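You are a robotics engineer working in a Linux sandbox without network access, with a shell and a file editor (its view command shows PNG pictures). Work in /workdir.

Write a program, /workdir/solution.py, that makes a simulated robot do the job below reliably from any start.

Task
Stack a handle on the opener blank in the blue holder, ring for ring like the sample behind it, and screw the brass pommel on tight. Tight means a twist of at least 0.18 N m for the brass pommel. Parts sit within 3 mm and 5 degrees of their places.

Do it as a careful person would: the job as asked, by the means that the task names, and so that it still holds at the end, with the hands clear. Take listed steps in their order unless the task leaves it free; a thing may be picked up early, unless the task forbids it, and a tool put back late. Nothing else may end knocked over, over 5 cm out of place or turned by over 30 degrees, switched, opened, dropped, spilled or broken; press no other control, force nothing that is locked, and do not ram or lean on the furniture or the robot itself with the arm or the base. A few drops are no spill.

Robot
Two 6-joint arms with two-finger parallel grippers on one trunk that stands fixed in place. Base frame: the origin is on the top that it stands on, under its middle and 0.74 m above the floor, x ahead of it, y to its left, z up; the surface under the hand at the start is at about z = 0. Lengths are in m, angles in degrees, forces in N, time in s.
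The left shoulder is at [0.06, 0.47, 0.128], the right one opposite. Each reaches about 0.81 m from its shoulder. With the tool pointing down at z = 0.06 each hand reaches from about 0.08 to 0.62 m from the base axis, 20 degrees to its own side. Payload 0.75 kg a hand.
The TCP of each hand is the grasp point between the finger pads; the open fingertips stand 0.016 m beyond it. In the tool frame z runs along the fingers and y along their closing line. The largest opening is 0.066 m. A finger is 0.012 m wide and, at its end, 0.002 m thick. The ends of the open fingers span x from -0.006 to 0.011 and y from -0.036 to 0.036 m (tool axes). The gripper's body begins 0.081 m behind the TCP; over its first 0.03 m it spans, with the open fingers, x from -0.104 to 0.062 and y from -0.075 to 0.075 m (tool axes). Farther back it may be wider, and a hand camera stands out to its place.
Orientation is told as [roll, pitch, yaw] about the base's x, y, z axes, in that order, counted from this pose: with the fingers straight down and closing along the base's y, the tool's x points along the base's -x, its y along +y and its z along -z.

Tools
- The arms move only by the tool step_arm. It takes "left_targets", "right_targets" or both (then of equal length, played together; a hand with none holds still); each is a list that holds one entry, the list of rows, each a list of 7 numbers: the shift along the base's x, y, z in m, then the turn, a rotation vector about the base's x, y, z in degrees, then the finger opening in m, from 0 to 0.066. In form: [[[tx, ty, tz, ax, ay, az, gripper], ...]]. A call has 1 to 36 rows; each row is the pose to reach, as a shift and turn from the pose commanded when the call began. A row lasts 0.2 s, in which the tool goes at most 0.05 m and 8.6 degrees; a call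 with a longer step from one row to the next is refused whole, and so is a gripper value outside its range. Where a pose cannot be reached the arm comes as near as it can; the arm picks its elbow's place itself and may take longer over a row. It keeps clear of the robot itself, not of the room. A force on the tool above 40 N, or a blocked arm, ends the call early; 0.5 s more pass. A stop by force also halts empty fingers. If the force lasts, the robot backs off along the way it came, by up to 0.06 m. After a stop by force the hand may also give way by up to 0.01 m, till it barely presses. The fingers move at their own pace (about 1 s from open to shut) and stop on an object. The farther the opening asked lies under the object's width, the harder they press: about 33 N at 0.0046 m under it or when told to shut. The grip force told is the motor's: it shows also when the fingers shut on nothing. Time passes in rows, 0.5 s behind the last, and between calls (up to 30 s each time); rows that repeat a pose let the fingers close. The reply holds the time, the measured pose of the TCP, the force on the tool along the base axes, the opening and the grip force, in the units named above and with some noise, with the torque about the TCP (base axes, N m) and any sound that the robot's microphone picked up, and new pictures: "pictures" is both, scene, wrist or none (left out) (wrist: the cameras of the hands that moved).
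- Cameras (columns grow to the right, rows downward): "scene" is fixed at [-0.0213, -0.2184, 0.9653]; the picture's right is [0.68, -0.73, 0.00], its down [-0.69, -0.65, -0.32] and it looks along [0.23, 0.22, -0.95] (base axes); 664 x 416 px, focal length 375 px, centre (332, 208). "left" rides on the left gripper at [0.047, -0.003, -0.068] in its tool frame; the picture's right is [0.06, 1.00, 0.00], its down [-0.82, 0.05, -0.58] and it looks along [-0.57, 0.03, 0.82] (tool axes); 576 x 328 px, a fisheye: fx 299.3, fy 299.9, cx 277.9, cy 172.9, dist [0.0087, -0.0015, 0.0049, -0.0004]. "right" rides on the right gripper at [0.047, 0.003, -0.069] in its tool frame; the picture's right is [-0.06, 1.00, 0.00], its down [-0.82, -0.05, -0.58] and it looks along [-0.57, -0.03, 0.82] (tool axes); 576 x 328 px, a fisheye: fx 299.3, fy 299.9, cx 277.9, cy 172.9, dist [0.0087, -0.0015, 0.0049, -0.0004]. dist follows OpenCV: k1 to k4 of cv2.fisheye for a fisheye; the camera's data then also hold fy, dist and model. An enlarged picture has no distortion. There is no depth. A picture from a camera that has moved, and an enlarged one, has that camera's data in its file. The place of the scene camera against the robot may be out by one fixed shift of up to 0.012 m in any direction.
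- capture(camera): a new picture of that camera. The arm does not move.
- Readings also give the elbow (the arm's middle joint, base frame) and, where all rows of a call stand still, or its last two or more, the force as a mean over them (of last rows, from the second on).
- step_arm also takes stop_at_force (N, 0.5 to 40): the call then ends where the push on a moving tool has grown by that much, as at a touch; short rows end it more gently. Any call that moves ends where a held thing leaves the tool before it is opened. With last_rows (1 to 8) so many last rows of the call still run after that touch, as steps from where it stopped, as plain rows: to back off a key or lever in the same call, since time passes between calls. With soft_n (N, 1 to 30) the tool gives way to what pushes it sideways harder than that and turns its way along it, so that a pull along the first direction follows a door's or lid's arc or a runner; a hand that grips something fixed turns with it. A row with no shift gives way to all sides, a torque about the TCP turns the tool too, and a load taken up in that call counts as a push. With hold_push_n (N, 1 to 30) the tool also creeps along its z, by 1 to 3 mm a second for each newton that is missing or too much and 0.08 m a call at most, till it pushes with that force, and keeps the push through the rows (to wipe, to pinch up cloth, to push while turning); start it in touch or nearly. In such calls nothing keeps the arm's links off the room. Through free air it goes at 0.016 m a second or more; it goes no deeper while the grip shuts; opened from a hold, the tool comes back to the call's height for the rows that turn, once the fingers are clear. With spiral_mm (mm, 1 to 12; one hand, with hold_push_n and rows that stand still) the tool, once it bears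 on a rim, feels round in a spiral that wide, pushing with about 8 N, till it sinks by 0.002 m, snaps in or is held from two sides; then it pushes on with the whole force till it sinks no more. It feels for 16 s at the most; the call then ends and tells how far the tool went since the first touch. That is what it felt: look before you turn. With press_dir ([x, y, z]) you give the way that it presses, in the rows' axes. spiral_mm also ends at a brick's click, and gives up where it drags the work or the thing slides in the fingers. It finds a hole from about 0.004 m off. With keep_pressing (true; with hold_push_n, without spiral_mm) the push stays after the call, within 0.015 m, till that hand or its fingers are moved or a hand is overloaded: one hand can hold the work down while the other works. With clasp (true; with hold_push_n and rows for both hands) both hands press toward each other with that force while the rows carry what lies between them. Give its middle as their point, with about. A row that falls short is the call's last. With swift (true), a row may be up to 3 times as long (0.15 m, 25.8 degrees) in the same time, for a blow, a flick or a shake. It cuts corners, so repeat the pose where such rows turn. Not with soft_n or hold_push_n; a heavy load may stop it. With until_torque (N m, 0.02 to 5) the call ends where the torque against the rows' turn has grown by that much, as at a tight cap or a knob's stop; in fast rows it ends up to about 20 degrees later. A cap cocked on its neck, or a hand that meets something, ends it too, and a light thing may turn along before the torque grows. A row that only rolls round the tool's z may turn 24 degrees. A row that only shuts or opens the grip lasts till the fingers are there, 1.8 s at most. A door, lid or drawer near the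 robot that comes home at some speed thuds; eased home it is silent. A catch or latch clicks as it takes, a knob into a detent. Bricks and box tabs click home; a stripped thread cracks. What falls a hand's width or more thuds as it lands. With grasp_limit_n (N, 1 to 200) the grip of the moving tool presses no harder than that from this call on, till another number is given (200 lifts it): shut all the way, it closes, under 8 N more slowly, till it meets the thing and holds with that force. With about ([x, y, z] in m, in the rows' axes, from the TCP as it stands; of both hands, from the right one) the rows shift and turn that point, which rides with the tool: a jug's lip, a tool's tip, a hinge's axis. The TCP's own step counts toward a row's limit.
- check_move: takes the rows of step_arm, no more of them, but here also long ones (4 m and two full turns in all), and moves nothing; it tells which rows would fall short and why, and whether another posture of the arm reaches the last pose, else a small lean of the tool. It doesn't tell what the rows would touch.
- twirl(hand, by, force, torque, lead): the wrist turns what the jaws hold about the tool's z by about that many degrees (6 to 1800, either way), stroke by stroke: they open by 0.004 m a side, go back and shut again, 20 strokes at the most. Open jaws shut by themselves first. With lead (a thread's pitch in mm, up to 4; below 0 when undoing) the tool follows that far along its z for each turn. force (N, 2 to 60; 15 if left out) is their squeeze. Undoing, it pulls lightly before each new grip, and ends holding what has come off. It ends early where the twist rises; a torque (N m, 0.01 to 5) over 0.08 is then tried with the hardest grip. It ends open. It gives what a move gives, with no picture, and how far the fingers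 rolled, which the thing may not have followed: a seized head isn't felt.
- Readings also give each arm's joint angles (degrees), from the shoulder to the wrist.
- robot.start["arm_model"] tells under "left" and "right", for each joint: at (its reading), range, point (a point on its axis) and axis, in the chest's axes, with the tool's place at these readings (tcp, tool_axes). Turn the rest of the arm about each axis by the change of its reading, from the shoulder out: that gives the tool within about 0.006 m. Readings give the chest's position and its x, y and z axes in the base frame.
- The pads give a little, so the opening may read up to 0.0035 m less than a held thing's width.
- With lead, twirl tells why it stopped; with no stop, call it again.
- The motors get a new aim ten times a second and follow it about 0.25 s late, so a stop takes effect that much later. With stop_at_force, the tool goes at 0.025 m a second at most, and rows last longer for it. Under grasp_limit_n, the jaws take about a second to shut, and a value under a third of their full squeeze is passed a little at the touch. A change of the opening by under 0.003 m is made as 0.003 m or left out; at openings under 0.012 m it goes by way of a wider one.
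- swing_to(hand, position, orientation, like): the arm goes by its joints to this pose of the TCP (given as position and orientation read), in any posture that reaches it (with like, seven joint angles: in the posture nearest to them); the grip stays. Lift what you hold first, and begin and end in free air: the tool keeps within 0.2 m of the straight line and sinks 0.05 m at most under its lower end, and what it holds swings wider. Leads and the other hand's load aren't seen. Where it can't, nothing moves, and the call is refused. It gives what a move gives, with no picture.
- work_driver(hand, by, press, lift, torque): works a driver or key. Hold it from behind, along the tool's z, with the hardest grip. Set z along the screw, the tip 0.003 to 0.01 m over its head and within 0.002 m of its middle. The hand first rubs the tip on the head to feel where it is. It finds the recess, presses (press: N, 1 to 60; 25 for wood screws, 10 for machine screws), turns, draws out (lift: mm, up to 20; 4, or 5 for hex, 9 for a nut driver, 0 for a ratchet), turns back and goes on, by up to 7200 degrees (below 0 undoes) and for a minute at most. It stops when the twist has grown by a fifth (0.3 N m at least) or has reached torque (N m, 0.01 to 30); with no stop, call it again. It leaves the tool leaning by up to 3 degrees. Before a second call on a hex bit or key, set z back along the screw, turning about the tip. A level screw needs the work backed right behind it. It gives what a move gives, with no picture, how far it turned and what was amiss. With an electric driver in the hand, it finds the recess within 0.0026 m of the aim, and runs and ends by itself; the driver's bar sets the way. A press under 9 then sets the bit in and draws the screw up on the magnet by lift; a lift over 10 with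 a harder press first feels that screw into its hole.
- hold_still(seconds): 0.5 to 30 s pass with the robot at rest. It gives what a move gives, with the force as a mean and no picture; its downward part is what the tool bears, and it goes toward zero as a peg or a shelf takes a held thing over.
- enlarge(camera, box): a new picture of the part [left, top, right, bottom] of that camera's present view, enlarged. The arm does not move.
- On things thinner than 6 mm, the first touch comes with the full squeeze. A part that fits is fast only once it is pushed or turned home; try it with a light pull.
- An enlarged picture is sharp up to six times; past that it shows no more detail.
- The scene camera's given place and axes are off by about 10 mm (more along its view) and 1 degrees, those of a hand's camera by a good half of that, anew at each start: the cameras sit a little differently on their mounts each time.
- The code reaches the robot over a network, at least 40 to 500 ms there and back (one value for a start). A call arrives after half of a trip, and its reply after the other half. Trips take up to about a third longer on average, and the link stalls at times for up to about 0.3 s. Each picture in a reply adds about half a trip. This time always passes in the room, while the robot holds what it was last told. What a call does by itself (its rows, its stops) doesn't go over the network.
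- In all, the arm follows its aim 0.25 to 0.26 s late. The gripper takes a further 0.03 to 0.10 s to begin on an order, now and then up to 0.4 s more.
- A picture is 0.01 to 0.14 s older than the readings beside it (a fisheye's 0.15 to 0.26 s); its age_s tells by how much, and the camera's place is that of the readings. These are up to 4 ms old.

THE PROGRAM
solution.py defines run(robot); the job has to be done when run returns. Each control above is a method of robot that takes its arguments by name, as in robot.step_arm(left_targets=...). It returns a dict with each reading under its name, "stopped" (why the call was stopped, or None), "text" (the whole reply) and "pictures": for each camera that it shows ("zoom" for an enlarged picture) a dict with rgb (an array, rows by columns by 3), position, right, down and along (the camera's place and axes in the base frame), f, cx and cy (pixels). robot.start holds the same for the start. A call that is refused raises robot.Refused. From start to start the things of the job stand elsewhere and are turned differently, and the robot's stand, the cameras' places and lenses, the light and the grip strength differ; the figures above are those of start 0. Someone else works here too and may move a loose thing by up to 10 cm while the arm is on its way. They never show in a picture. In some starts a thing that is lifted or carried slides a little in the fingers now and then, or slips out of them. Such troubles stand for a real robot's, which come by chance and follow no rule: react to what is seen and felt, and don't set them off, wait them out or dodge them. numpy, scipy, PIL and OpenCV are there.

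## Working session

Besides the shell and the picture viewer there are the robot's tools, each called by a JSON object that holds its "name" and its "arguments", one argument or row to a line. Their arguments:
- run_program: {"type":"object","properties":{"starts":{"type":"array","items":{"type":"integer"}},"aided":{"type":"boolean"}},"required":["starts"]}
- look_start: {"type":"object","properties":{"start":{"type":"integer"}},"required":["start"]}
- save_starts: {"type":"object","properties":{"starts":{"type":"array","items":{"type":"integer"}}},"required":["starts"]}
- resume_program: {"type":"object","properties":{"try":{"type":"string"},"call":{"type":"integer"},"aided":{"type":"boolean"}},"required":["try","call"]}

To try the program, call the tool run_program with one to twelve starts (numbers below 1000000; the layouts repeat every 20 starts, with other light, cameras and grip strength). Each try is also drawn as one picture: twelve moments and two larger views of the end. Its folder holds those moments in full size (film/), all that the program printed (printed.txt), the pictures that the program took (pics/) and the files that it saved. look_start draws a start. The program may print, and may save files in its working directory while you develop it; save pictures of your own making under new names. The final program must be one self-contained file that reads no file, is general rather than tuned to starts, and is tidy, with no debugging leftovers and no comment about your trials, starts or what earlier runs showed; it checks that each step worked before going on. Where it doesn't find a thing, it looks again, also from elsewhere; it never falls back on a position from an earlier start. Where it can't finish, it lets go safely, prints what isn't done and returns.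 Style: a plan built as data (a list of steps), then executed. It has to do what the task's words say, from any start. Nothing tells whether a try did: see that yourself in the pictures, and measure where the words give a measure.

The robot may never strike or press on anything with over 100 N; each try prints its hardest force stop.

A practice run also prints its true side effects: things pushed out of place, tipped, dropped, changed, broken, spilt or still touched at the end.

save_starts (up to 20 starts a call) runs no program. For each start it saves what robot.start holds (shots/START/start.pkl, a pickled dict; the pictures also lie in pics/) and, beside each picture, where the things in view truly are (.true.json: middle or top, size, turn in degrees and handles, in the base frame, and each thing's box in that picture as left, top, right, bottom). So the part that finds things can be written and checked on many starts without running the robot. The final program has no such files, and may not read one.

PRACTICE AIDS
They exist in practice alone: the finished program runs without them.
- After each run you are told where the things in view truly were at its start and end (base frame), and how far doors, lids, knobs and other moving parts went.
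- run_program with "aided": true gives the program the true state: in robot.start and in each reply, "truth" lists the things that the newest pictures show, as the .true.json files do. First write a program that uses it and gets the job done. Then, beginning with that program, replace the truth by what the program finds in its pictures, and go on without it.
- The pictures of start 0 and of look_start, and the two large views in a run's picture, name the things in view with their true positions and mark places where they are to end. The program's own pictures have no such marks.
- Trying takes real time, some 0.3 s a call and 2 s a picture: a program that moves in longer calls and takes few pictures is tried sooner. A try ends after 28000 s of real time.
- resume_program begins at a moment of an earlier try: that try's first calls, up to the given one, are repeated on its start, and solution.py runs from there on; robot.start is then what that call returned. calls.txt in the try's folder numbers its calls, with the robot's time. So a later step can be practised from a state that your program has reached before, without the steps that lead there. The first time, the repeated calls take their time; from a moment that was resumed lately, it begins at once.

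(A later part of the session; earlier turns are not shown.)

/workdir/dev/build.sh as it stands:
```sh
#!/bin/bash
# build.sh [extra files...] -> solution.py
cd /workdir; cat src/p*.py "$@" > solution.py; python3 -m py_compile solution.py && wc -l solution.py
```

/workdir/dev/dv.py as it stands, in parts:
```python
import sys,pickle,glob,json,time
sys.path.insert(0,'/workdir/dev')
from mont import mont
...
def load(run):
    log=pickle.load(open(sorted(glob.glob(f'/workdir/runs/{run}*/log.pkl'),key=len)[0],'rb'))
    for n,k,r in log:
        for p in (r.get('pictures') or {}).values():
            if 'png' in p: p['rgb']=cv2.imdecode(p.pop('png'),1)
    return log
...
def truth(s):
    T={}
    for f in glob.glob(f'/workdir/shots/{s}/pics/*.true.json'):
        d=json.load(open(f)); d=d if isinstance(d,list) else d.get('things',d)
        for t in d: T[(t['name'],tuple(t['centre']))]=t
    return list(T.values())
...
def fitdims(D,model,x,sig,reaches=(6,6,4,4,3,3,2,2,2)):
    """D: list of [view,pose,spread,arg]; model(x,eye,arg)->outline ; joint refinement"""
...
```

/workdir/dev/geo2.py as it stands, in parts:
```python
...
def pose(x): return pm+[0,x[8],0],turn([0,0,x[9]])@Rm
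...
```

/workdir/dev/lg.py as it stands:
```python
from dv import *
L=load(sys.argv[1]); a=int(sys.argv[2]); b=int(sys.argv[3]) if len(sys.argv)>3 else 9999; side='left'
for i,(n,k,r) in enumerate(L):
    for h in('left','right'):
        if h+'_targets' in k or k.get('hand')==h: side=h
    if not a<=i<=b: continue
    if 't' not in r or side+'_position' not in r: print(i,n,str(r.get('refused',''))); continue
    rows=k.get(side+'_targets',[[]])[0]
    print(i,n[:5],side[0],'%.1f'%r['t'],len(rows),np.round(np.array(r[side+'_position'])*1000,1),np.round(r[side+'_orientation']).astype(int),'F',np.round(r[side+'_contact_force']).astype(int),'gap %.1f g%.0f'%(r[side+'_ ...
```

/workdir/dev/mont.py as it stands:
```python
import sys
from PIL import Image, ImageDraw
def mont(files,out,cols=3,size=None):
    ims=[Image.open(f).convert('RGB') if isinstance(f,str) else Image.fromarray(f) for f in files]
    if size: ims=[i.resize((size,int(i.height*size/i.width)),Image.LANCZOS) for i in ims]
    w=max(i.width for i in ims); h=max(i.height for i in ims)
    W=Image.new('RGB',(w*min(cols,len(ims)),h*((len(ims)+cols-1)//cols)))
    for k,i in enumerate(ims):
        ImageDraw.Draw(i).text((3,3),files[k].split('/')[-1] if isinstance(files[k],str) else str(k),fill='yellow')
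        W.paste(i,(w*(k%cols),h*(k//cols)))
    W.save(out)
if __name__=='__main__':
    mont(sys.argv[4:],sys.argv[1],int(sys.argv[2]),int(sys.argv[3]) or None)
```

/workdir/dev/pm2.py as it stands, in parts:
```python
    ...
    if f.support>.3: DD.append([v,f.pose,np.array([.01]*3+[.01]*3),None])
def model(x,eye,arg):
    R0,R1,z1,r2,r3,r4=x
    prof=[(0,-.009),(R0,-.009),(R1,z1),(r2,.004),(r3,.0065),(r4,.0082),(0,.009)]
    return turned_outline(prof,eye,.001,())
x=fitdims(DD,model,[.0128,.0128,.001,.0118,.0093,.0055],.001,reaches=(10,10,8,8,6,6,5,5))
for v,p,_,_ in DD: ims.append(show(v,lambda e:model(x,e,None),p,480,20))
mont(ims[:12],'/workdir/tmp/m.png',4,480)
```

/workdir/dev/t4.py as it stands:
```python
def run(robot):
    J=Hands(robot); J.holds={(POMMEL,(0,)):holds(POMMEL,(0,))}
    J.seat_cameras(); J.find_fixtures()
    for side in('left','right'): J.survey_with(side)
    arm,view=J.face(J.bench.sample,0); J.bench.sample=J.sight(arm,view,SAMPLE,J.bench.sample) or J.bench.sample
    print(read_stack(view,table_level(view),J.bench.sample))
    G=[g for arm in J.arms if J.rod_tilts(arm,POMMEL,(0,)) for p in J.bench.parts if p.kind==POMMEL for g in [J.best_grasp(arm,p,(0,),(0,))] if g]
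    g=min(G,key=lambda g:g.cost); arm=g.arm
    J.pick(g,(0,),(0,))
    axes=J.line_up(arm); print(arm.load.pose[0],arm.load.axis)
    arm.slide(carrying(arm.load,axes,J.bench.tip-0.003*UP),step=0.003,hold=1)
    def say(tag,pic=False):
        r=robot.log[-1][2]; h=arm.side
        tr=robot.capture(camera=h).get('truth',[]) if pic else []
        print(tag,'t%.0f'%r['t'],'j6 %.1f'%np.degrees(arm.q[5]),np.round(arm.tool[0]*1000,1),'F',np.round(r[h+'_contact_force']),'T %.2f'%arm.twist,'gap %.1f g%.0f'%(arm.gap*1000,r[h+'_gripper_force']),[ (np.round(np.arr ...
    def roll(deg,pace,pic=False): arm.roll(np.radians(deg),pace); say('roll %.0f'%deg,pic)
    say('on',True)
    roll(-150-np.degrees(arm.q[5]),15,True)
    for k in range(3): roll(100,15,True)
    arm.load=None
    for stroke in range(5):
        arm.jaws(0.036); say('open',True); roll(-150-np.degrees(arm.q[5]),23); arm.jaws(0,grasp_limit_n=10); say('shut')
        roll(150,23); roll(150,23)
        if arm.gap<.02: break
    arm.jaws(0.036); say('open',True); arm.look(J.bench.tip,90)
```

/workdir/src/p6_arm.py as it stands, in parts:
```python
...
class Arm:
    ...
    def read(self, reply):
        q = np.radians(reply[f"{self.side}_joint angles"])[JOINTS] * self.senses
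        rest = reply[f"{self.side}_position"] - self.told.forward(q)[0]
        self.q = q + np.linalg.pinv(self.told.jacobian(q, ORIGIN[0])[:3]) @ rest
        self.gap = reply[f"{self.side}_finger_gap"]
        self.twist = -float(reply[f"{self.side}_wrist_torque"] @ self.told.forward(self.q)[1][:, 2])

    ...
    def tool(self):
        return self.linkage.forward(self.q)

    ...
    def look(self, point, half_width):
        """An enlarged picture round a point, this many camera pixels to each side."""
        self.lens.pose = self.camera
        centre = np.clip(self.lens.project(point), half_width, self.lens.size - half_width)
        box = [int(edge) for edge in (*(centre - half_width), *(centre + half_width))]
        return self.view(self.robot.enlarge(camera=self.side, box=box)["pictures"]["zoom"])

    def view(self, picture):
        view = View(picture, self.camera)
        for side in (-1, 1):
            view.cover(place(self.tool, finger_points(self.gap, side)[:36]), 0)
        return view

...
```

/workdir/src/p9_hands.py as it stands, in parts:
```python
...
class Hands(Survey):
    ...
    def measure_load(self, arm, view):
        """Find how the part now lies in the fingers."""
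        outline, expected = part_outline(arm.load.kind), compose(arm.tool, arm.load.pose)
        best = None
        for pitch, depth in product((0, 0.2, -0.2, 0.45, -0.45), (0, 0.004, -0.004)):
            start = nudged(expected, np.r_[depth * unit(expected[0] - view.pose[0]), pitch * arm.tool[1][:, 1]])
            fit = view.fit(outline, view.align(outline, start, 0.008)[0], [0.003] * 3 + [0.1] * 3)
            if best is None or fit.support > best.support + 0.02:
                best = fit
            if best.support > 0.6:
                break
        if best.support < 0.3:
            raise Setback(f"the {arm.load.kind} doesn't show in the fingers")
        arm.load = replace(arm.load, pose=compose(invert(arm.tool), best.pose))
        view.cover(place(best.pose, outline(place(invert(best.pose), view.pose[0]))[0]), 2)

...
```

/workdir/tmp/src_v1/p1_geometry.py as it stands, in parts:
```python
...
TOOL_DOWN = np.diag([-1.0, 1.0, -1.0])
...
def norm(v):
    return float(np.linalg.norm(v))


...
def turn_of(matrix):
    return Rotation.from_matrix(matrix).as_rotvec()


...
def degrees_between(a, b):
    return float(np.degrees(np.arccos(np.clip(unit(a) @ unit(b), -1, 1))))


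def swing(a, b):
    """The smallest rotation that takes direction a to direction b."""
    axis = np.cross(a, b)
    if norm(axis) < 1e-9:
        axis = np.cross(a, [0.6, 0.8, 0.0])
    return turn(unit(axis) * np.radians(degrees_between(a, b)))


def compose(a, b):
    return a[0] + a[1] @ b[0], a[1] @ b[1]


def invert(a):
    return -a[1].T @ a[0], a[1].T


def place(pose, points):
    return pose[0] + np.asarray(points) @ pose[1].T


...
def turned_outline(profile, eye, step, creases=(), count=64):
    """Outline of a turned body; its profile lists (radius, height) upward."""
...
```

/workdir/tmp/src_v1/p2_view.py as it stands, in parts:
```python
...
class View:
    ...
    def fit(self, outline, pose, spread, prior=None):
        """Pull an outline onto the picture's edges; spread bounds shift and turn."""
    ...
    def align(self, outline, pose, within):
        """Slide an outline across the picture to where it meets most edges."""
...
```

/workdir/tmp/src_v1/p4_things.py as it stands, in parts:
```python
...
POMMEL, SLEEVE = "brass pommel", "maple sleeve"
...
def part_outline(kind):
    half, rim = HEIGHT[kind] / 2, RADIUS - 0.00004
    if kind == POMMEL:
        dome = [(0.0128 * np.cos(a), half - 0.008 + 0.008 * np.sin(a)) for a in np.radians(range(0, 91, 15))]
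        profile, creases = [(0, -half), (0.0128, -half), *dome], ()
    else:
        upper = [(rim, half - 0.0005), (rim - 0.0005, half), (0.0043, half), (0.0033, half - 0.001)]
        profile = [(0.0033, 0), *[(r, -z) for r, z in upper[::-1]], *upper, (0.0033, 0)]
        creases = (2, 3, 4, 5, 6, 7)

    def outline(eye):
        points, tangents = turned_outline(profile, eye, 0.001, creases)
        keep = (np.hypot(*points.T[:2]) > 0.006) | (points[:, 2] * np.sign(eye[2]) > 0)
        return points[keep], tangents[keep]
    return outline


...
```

View /workdir/tmp/m.png

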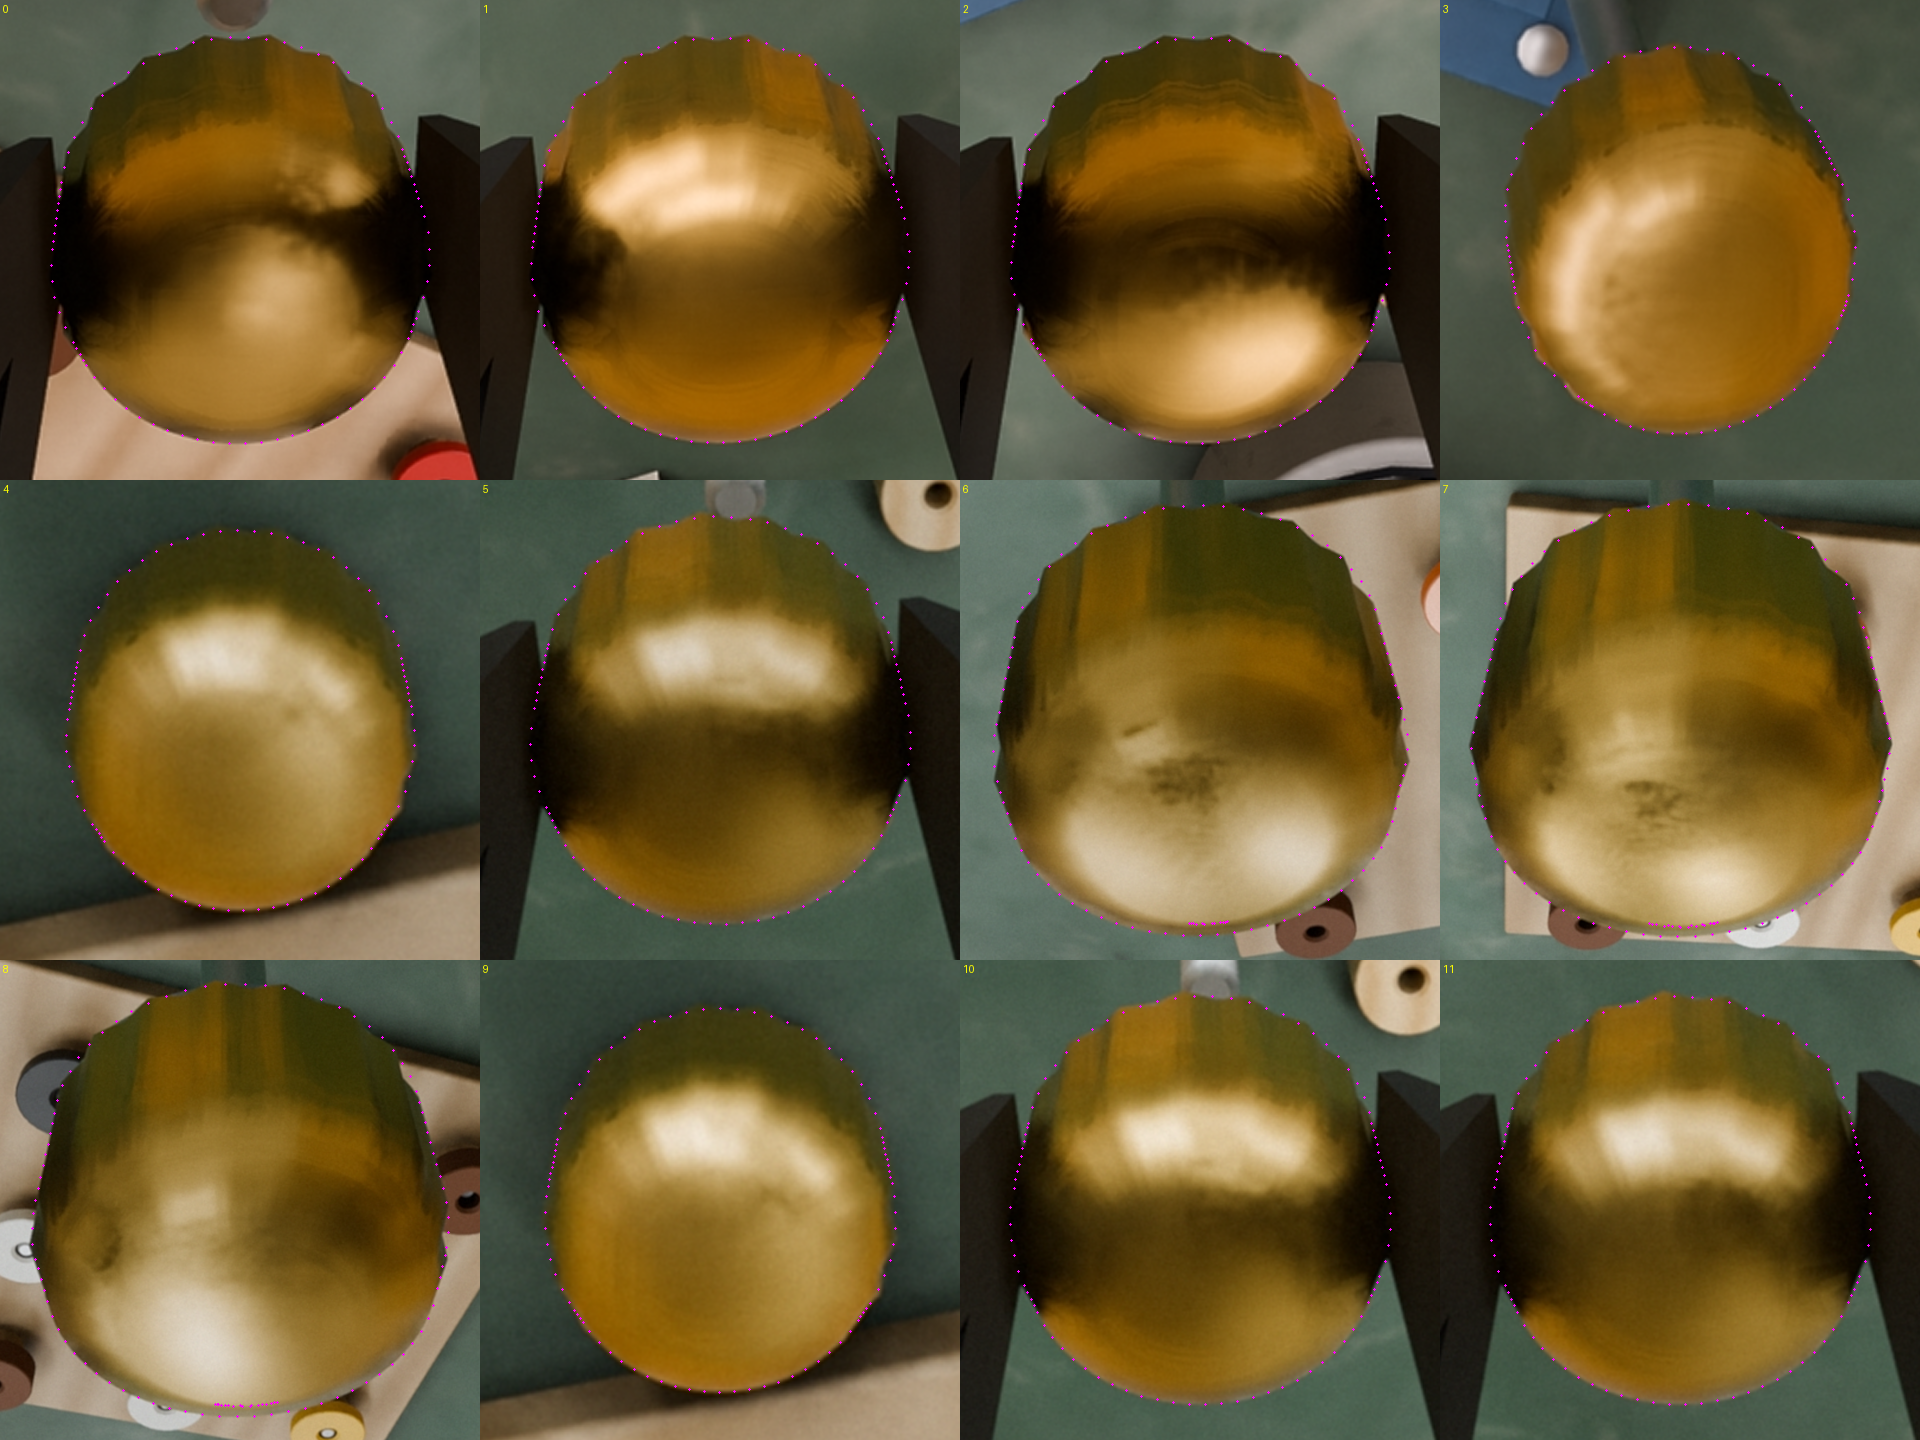

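```bash
cd /workdir; python3 - <<'E'
import sys; sys.path.insert(0,'/workdir/dev')
from dv import *
print([t for t in truth(3) if 'pommel' in t['name']][:1])
s=open('/workdir/dev/pm2.py').read()
a=s.index('def model'); 
s=s[:a]+'''def model(x,eye,arg):
    z1,z2,z3,z4,z5=x
    prof=[(0,-.009),(.0128,-.009),(.0129,z1),(.0118,z2),(.0098,z3),(.007,z4),(.0035,z5),(0,z5+.0003)]
    return turned_outline(prof,eye,.001,())
x=fitdims(DD,model,[.001,.004,.0062,.008,.0088],.001,reaches=(10,10,8,8,6,6,5,5))
for (v,p,_,_) in DD:
    f=v.fit(lambda e:model(x,e,None),p,[.01]*3+[.2]*3); print(round(f.support,2),np.degrees(turn_of(swing(p[1][:,2],f.pose[1][:,2]))@v.pose[1]).round(1),((f.pose[0]-p[0])*1000).round(1),norm(p[0]-v.pose[0]),p[0])
'''
open('/workdir/dev/pm3.py','w').write(s)
E
python3 dev/pm3.py | tail -15
```

```text
[{'name': 'brass pommel', 'centre': [0.254, -0.387, 0.009], 'size': [0.026, 0.026, 0.018], 'yaw': 82.0, 'tilt': 0, 'foot_top_z': [0.0, 0.018], 'box': [-54, 27, -40, 51]}]
013_start3 30 False 0.724933991257326 [1.1492 0.2813 8.5092]
dims [0.6466 4.7819 6.2    8.     8.8   ] 
  sd [0.1112 0.0517 1.     1.     1.    ] med 0.6125514056556902
0.83 [-2.7  0.5  0.3] [ 0.2 -0.3  0.3] 0.09543144030474428 [0.187  0.0078 0.2168]
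0.8 [-3.   0.4  0.3] [-0.4  0.1  0.4] 0.09539237275504897 [ 0.2002 -0.0087  0.2528]
0.83 [-3.   0.6  0.4] [ 0.3 -0.   0.3] 0.09544233885177268 [0.1789 0.0004 0.2493]
0.84 [-1.4  0.6  0.3] [-0.2  0.3  0.5] 0.15071849812633684 [ 0.1905 -0.0006  0.1977]
0.79 [1.4 0.3 0.3] [ 0.1  0.1 -0.2] 0.13209222922887823 [ 0.2584 -0.3829  0.0106]
0.77 [-4.4  0.5  0.4] [-0.3 -0.6  0.6] 0.09362176429457349 [ 0.2996 -0.0981  0.2421]
0.81 [ 4.1 -0.4  0. ] [-0.1 -0.2 -0.2] 0.07002390378956963 [ 0.3001 -0.0956  0.1978]
0.92 [-1.9 -0.1 -0.2] [ 0.   0.1 -0.1] 0.0662351630156714 [ 0.2989 -0.0951  0.1976]
0.89 [-1.2 -0.3 -0.3] [ 0.   0.1 -0.1] 0.06583346275155863 [ 0.3002 -0.0952  0.197 ]
0.78 [0.4 0.1 0.1] [ 0. -0. -0.] 0.12687251952933487 [ 0.2569 -0.3825  0.0103]
0.79 [-3.1  0.5  0.4] [-0.2 -0.4  0.4] 0.09280093073041812 [ 0.2957 -0.0994  0.2458]
0.79 [-3.7  0.5  0.3] [-0.3 -0.5  0.5] 0.09283748273022854 [ 0.2951 -0.0944  0.2471]
```

```bash
cd /workdir; python3 - <<'E'
def sub(f,a,b,n=1):
    s=open(f).read(); assert s.count(a)>=1,(f,a); open(f,'w').write(s.replace(a,b))
sub('src/p4_things.py','''        dome = [(0.0128 * np.cos(a), half - 0.008 + 0.008 * np.sin(a)) for a in np.radians(range(0, 91, 15))]
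        profile, creases = [(0, -half), (0.0128, -half), *dome], ()
''','''        dome = [(0.0129, 0.001), (0.0125, 0.003), (0.0117, 0.0047), (0.0098, 0.0066), (0.007, 0.008), (0.0035, 0.0088)]
        profile, creases = [(0, -half), (0.0128, -half), *dome, (0, half)], ()
''')
sub('src/p9_hands.py','''        arm.load = replace(arm.load, pose=compose(invert(arm.tool), best.pose))
''','''        if arm.load.kind == POMMEL and degrees_between(best.pose[1][:, 2], -arm.tool[1][:, 2]) < 10:
            best = view.fit(outline, (best.pose[0], arm.tool[1] @ TOOL_DOWN), [0.003] * 3 + [0.001] * 3)
        arm.load = replace(arm.load, pose=compose(invert(arm.tool), best.pose))
''')
s=open('/workdir/dev/t4.py').read()
s=s.replace('''    say('on',True)
    roll(-150-np.degrees(arm.q[5]),15,True)
    for k in range(3): roll(100,15,True)
''','''    def inhand():
        v=arm.look(arm.tool[0]+arm.tool[1][:,2]*.009,90); v.covered[:]=0; ol=part_outline(POMMEL)
        f=v.fit(ol,v.align(ol,(place(arm.tool,[0,0,.009]),arm.tool[1]@TOOL_DOWN),.01)[0],[.01]*3+[.001]*3); print('   in hand',np.round(place(invert(arm.tool),f.pose[0])*1000,1),round(f.support,2))
    say('on',True); inhand()
    for k in range(3): roll(-50,15,True); inhand()
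    for k in range(3): roll(100,15,True); inhand()
''').replace("say('open',True); roll","say('open',True); inhand(); roll")+"RESUME=('013_start3',28)\n"
open('/workdir/dev/t4.py','w').write(s)
E
dev/build.sh dev/t4.py dev/hyb.py
```

```text
1605 solution.py
```

{"name": "resume_program", "arguments": {
  "try": "013_start3",
  "call": 28,
  "aided": true
}}

```text
start 3: the program ran to its end; ended at 71 s after 11 calls; force stops 0; side effects: op pommel is still touched; picture: runs/014_start3/film.png
truly, at the start (base frame, m): brass ferrule middle [0.221, 0.128, 0.023], turned -68.0 degrees; black spacer middle [0.248, -0.211, 0.02], turned -112.0 degrees; red spacer middle [0.188, 0.052, 0.02], turned -68.0 degrees; white spacer middle [0.258, -0.34, 0.02], turned -112.0 degrees; leather washer middle [0.253, 0.203, 0.022], turned -68.0 degrees; leather washer middle [0.205, -0.319, 0.022], turned -112.0 degrees; copper ring middle [0.145, 0.16, 0.02], turned -68.0 degrees; maple sleeve middle [0.297, -0.022, 0.01], turned 79.0 degrees; copper ring middle [0.302, -0.233, 0.02], turned -112.0 degrees; leather washer middle [0.296, 0.095, 0.022], turned -68.0 degrees; leather washer middle [0.356, -0.254, 0.022], turned -112.0 degrees; white spacer middle [0.226, -0.265, 0.02], turned -112.0 degrees; blue spacer middle [0.199, 0.182, 0.02], turned -68.0 degrees; black spacer middle [0.275, 0.149, 0.02], turned -68.0 degrees; brass pommel middle [0.254, -0.387, 0.009], turned 82.0 degrees; opener blank middle [0.3, -0.1, 0.1], turned -90.0 degrees
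truly, at the end (base frame, m): brass ferrule middle [0.221, 0.128, 0.023], turned -68.0 degrees; black spacer middle [0.248, -0.211, 0.02], turned -112.0 degrees; red spacer middle [0.188, 0.052, 0.02], turned -68.0 degrees; white spacer middle [0.258, -0.34, 0.02], turned -112.0 degrees; leather washer middle [0.253, 0.203, 0.022], turned -68.0 degrees; leather washer middle [0.205, -0.319, 0.022], turned -112.0 degrees; copper ring middle [0.145, 0.16, 0.02], turned -68.0 degrees; maple sleeve middle [0.297, -0.022, 0.01], turned 79.0 degrees; copper ring middle [0.302, -0.233, 0.02], turned -112.0 degrees; leather washer middle [0.296, 0.095, 0.022], turned -68.0 degrees; leather washer middle [0.356, -0.254, 0.022], turned -112.0 degrees; white spacer middle [0.226, -0.265, 0.02], turned -112.0 degrees; blue spacer middle [0.199, 0.182, 0.02], turned -68.0 degrees; black spacer middle [0.275, 0.149, 0.02], turned -68.0 degrees; brass pommel middle [0.297, -0.095, 0.196], turned 70.0 degrees; opener blank middle [0.299, -0.098, 0.1], turned -90.0 degrees
(np.float32(45.64376), ('brass ferrule', 'black spacer', 'red spacer', 'white spacer', 'leather washer', 'leather washer', 'copper ring', 'maple sleeve', 'copper ring', 'leather washer', 'leather washer', 'white spacer', 'blue spacer', 'black spacer', 'brass pommel'))
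[0.00080597 0.0001914  0.00951284] [ 3.22614547e-05 -4.43669333e-07 -9.99999999e-01]
on t67 j6 -0.6 [296.7 -94.7 209.2] F [6. 9. 2.] T -0.03 gap 25.2 g25 [([300.0, -100.0, 196.0], 78.0, 0)]
   in hand [0.9 0.3 9.3] 0.76
roll -50 t69 j6 -50.1 [299.7 -99.1 208.7] F [5. 3. 3.] T -0.01 gap 22.7 g24 [([300.0, -96.0, 196.0], 82.0, 2)]
   in hand [-7.6  0.3  9.4] 0.74
Traceback (most recent call last):
  File "solution.py", line 1603, in run
    try: _run(r)
         ~~~~^^^
  File "solution.py", line 1570, in run
    for k in range(3): roll(-50,15,True); inhand()
                       ~~~~^^^^^^^^^^^^^
  File "solution.py", line 1565, in roll
    def roll(deg,pace,pic=False): arm.roll(np.radians(deg),pace); say('roll %.0f'%deg,pic)
                                  ~~~~~~~~^^^^^^^^^^^^^^^^^^^^^^
  File "solution.py", line 741, in roll
    self.send(np.linspace(np.zeros(6), np.r_[0, 0, 0, angle * self.aim[1][:, 2]], count + 1)[1:], **limits)
    ~~~~~~~~~^^^^^^^^^^^^^^^^^^^^^^^^^^^^^^^^^^^^^^^^^^^^^^^^^^^^^^^^^^^^^^^^^^^^^^^^^^^^^^^^^^^^^^^^^^^^^^
  File "solution.py", line 705, in send
    self.take(reply)
    ~~~~~~~~~^^^^^^^
  File "solution.py", line 711, in take
    raise Halt(reply["stopped"])
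<run_path>.Halt: stopped in row 4 (right hand): the held thing left the tool; the commanded pose is now the measured one
```

```bash
cd /workdir; tail -14 runs/014_start3/calls.txt; python3 dev/lg.py 014_start3 27; python3 - <<'E'
s=open('/workdir/dev/t4.py').read()
a=s.index("    say('on',True); inhand()")
s=s[:a]+'''    say('on',True); inhand()
    for k in (3,3,3,5,5,10,10,20,20,30,30): roll(k,4,True); inhand()
RESUME=('013_start3',28)
'''
open('/workdir/dev/t5.py','w').write(s)
E
dev/build.sh dev/t5.py dev/hyb.py
```

```text
26 50.6 s step_arm
27 54.0 s step_arm
28 54.1 s enlarge
29 63.0 s step_arm
30 63.8 s step_arm
31 64.7 s step_arm
32 65.5 s step_arm
33 67.0 s step_arm
34 67.1 s capture
35 67.3 s enlarge
36 68.8 s step_arm
37 68.9 s capture
38 69.1 s enlarge
39 71.0 s step_arm
27 step_ r 54.0 14 [ 303.2 -106.6  254.6] [-2  3 57] F [ -6 -10  -6] gap 25.2 g24  []
28 enlarge 
29 step_ r 63.0 8 [ 303.  -103.4  213.9] [-2  2 58] F [ 6 10  2] gap 25.2 g24  []
30 step_ r 63.8 1 [ 304.7 -104.4  213.9] [-2  2 58] F [5 9 3] gap 25.2 g24  []
31 step_ r 64.7 1 [ 302.8 -103.2  213.9] [-2  2 58] F [4 8 2] gap 25.2 g24  []
32 step_ r 65.5 1 [ 304.5 -104.2  213.9] [-3  2 58] F [4 7 2] gap 25.2 g24  []
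33 step_ r 67.0 4 [ 303.6 -103.1  208.2] [-2  1 58] F [6 9 2] gap 25.2 g25  []
34 capture 
35 enlarge 
36 step_ r 68.8 4 [ 306.5 -107.5  207.8] [  0   3 107] F [5 3 3] gap 22.7 g24  []
37 capture 
38 enlarge 
39 step_ r 71.0 4 [ 312.7 -110.5  210.3] [  2   3 156] F [-2 -3 -2] gap 0.0 g19 stopped in row 4 (right hand): the held thing left the tool; the commanded pose is now the measured one []
1598 solution.py
```

{"name": "resume_program", "arguments": {
  "try": "013_start3",
  "call": 28,
  "aided": true
}}

```text
start 3: the program ran to its end; ended at 84 s after 37 calls; force stops 0; side effects: op pommel is still touched; picture: runs/015_start3/film.png
truly, at the start (base frame, m): brass ferrule middle [0.221, 0.128, 0.023], turned -68.0 degrees; black spacer middle [0.248, -0.211, 0.02], turned -112.0 degrees; red spacer middle [0.188, 0.052, 0.02], turned -68.0 degrees; white spacer middle [0.258, -0.34, 0.02], turned -112.0 degrees; leather washer middle [0.253, 0.203, 0.022], turned -68.0 degrees; leather washer middle [0.205, -0.319, 0.022], turned -112.0 degrees; copper ring middle [0.145, 0.16, 0.02], turned -68.0 degrees; maple sleeve middle [0.297, -0.022, 0.01], turned 79.0 degrees; copper ring middle [0.302, -0.233, 0.02], turned -112.0 degrees; leather washer middle [0.296, 0.095, 0.022], turned -68.0 degrees; leather washer middle [0.356, -0.254, 0.022], turned -112.0 degrees; white spacer middle [0.226, -0.265, 0.02], turned -112.0 degrees; blue spacer middle [0.199, 0.182, 0.02], turned -68.0 degrees; black spacer middle [0.275, 0.149, 0.02], turned -68.0 degrees; brass pommel middle [0.254, -0.387, 0.009], turned 82.0 degrees; opener blank middle [0.3, -0.1, 0.1], turned -90.0 degrees
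truly, at the end (base frame, m): brass ferrule middle [0.221, 0.128, 0.023], turned -68.0 degrees; black spacer middle [0.248, -0.211, 0.02], turned -112.0 degrees; red spacer middle [0.188, 0.052, 0.02], turned -68.0 degrees; white spacer middle [0.258, -0.34, 0.02], turned -112.0 degrees; leather washer middle [0.253, 0.203, 0.022], turned -68.0 degrees; leather washer middle [0.205, -0.319, 0.022], turned -112.0 degrees; copper ring middle [0.145, 0.16, 0.02], turned -68.0 degrees; maple sleeve middle [0.297, -0.022, 0.01], turned 79.0 degrees; copper ring middle [0.302, -0.233, 0.02], turned -112.0 degrees; leather washer middle [0.296, 0.095, 0.022], turned -68.0 degrees; leather washer middle [0.356, -0.254, 0.022], turned -112.0 degrees; white spacer middle [0.226, -0.265, 0.02], turned -112.0 degrees; blue spacer middle [0.199, 0.182, 0.02], turned -68.0 degrees; black spacer middle [0.275, 0.149, 0.02], turned -68.0 degrees; brass pommel middle [0.3, -0.101, 0.196], turned -61.0 degrees; opener blank middle [0.3, -0.101, 0.101], turned -91.0 degrees
(np.float32(45.64376), ('brass ferrule', 'black spacer', 'red spacer', 'white spacer', 'leather washer', 'leather washer', 'copper ring', 'maple sleeve', 'copper ring', 'leather washer', 'leather washer', 'white spacer', 'blue spacer', 'black spacer', 'brass pommel'))
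[0.00080597 0.0001914  0.00951284] [ 3.22614547e-05 -4.43669333e-07 -9.99999999e-01]
on t64 j6 -0.6 [297.4 -95.1 208.3] F [ 5. 10.  4.] T -0.01 gap 25.2 g24 [([300.0, -100.0, 196.0], 78.0, 0)]
   in hand [0.9 0.3 9.4] 0.77
roll 3 t65 j6 1.6 [297.3 -95.3 208.3] F [ 3.  7. -0.] T 0.08 gap 25.2 g23 [([300.0, -100.0, 196.0], 76.0, 0)]
   in hand [0.9 0.3 9.3] 0.78
roll 3 t66 j6 5.1 [297.2 -95.5 208.3] F [5. 9. 2.] T 0.03 gap 25.2 g24 [([300.0, -100.0, 196.0], 72.0, 0)]
   in hand [0.9 0.3 9.4] 0.78
roll 3 t68 j6 7.8 [297.1 -95.6 208.3] F [ 4.  6. -2.] T 0.03 gap 25.2 g25 [([300.0, -100.0, 196.0], 70.0, 0)]
   in hand [0.9 0.3 9.3] 0.79
roll 5 t69 j6 12.7 [297.2 -95.8 208.2] F [ 4.  6. -1.] T 0.07 gap 25.2 g25 [([300.0, -100.0, 196.0], 65.0, 0)]
   in hand [0.9 0.3 9.3] 0.77
roll 5 t70 j6 17.6 [297.1 -96.1 208.3] F [ 2.  4. -3.] T 0.07 gap 25.2 g24 [([299.0, -101.0, 196.0], 60.0, 0)]
   in hand [0.9 0.3 9.3] 0.77
roll 10 t72 j6 27.7 [297.2 -96.3 208.4] F [ 1.  2. -3.] T 0.03 gap 25.2 g24 [([300.0, -101.0, 196.0], 50.0, 0)]
   in hand [0.9 0.3 9.3] 0.75
roll 10 t74 j6 37.9 [297.5 -96.6 208.2] F [-0.  0. -4.] T 0.00 gap 25.2 g24 [([300.0, -101.0, 196.0], 39.0, 0)]
   in hand [0.9 0.2 9.4] 0.75
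roll 20 t76 j6 57.9 [297.8 -96.9 208.5] F [ 2.  3. -2.] T 0.05 gap 25.2 g24 [([300.0, -101.0, 196.0], 19.0, 0)]
   in hand [0.9 0.3 9.4] 0.75
roll 20 t78 j6 77.9 [297.9 -97.  208.4] F [3. 7. 0.] T 0.03 gap 25.2 g24 [([300.0, -101.0, 196.0], -1.0, 0)]
   in hand [0.8 0.3 9.5] 0.77
roll 30 t81 j6 107.8 [297.3 -97.1 208.9] F [ 3.  4. -2.] T 0.03 gap 25.0 g24 [([300.0, -101.0, 196.0], -31.0, 0)]
   in hand [0.8 0.2 9.6] 0.79
roll 30 t84 j6 137.8 [296.8 -97.1 209.2] F [-1.  0. -4.] T 0.02 gap 25.0 g24 [([300.0, -101.0, 196.0], -61.0, 0)]
   in hand [0.8 0.3 9.6] 0.82
```

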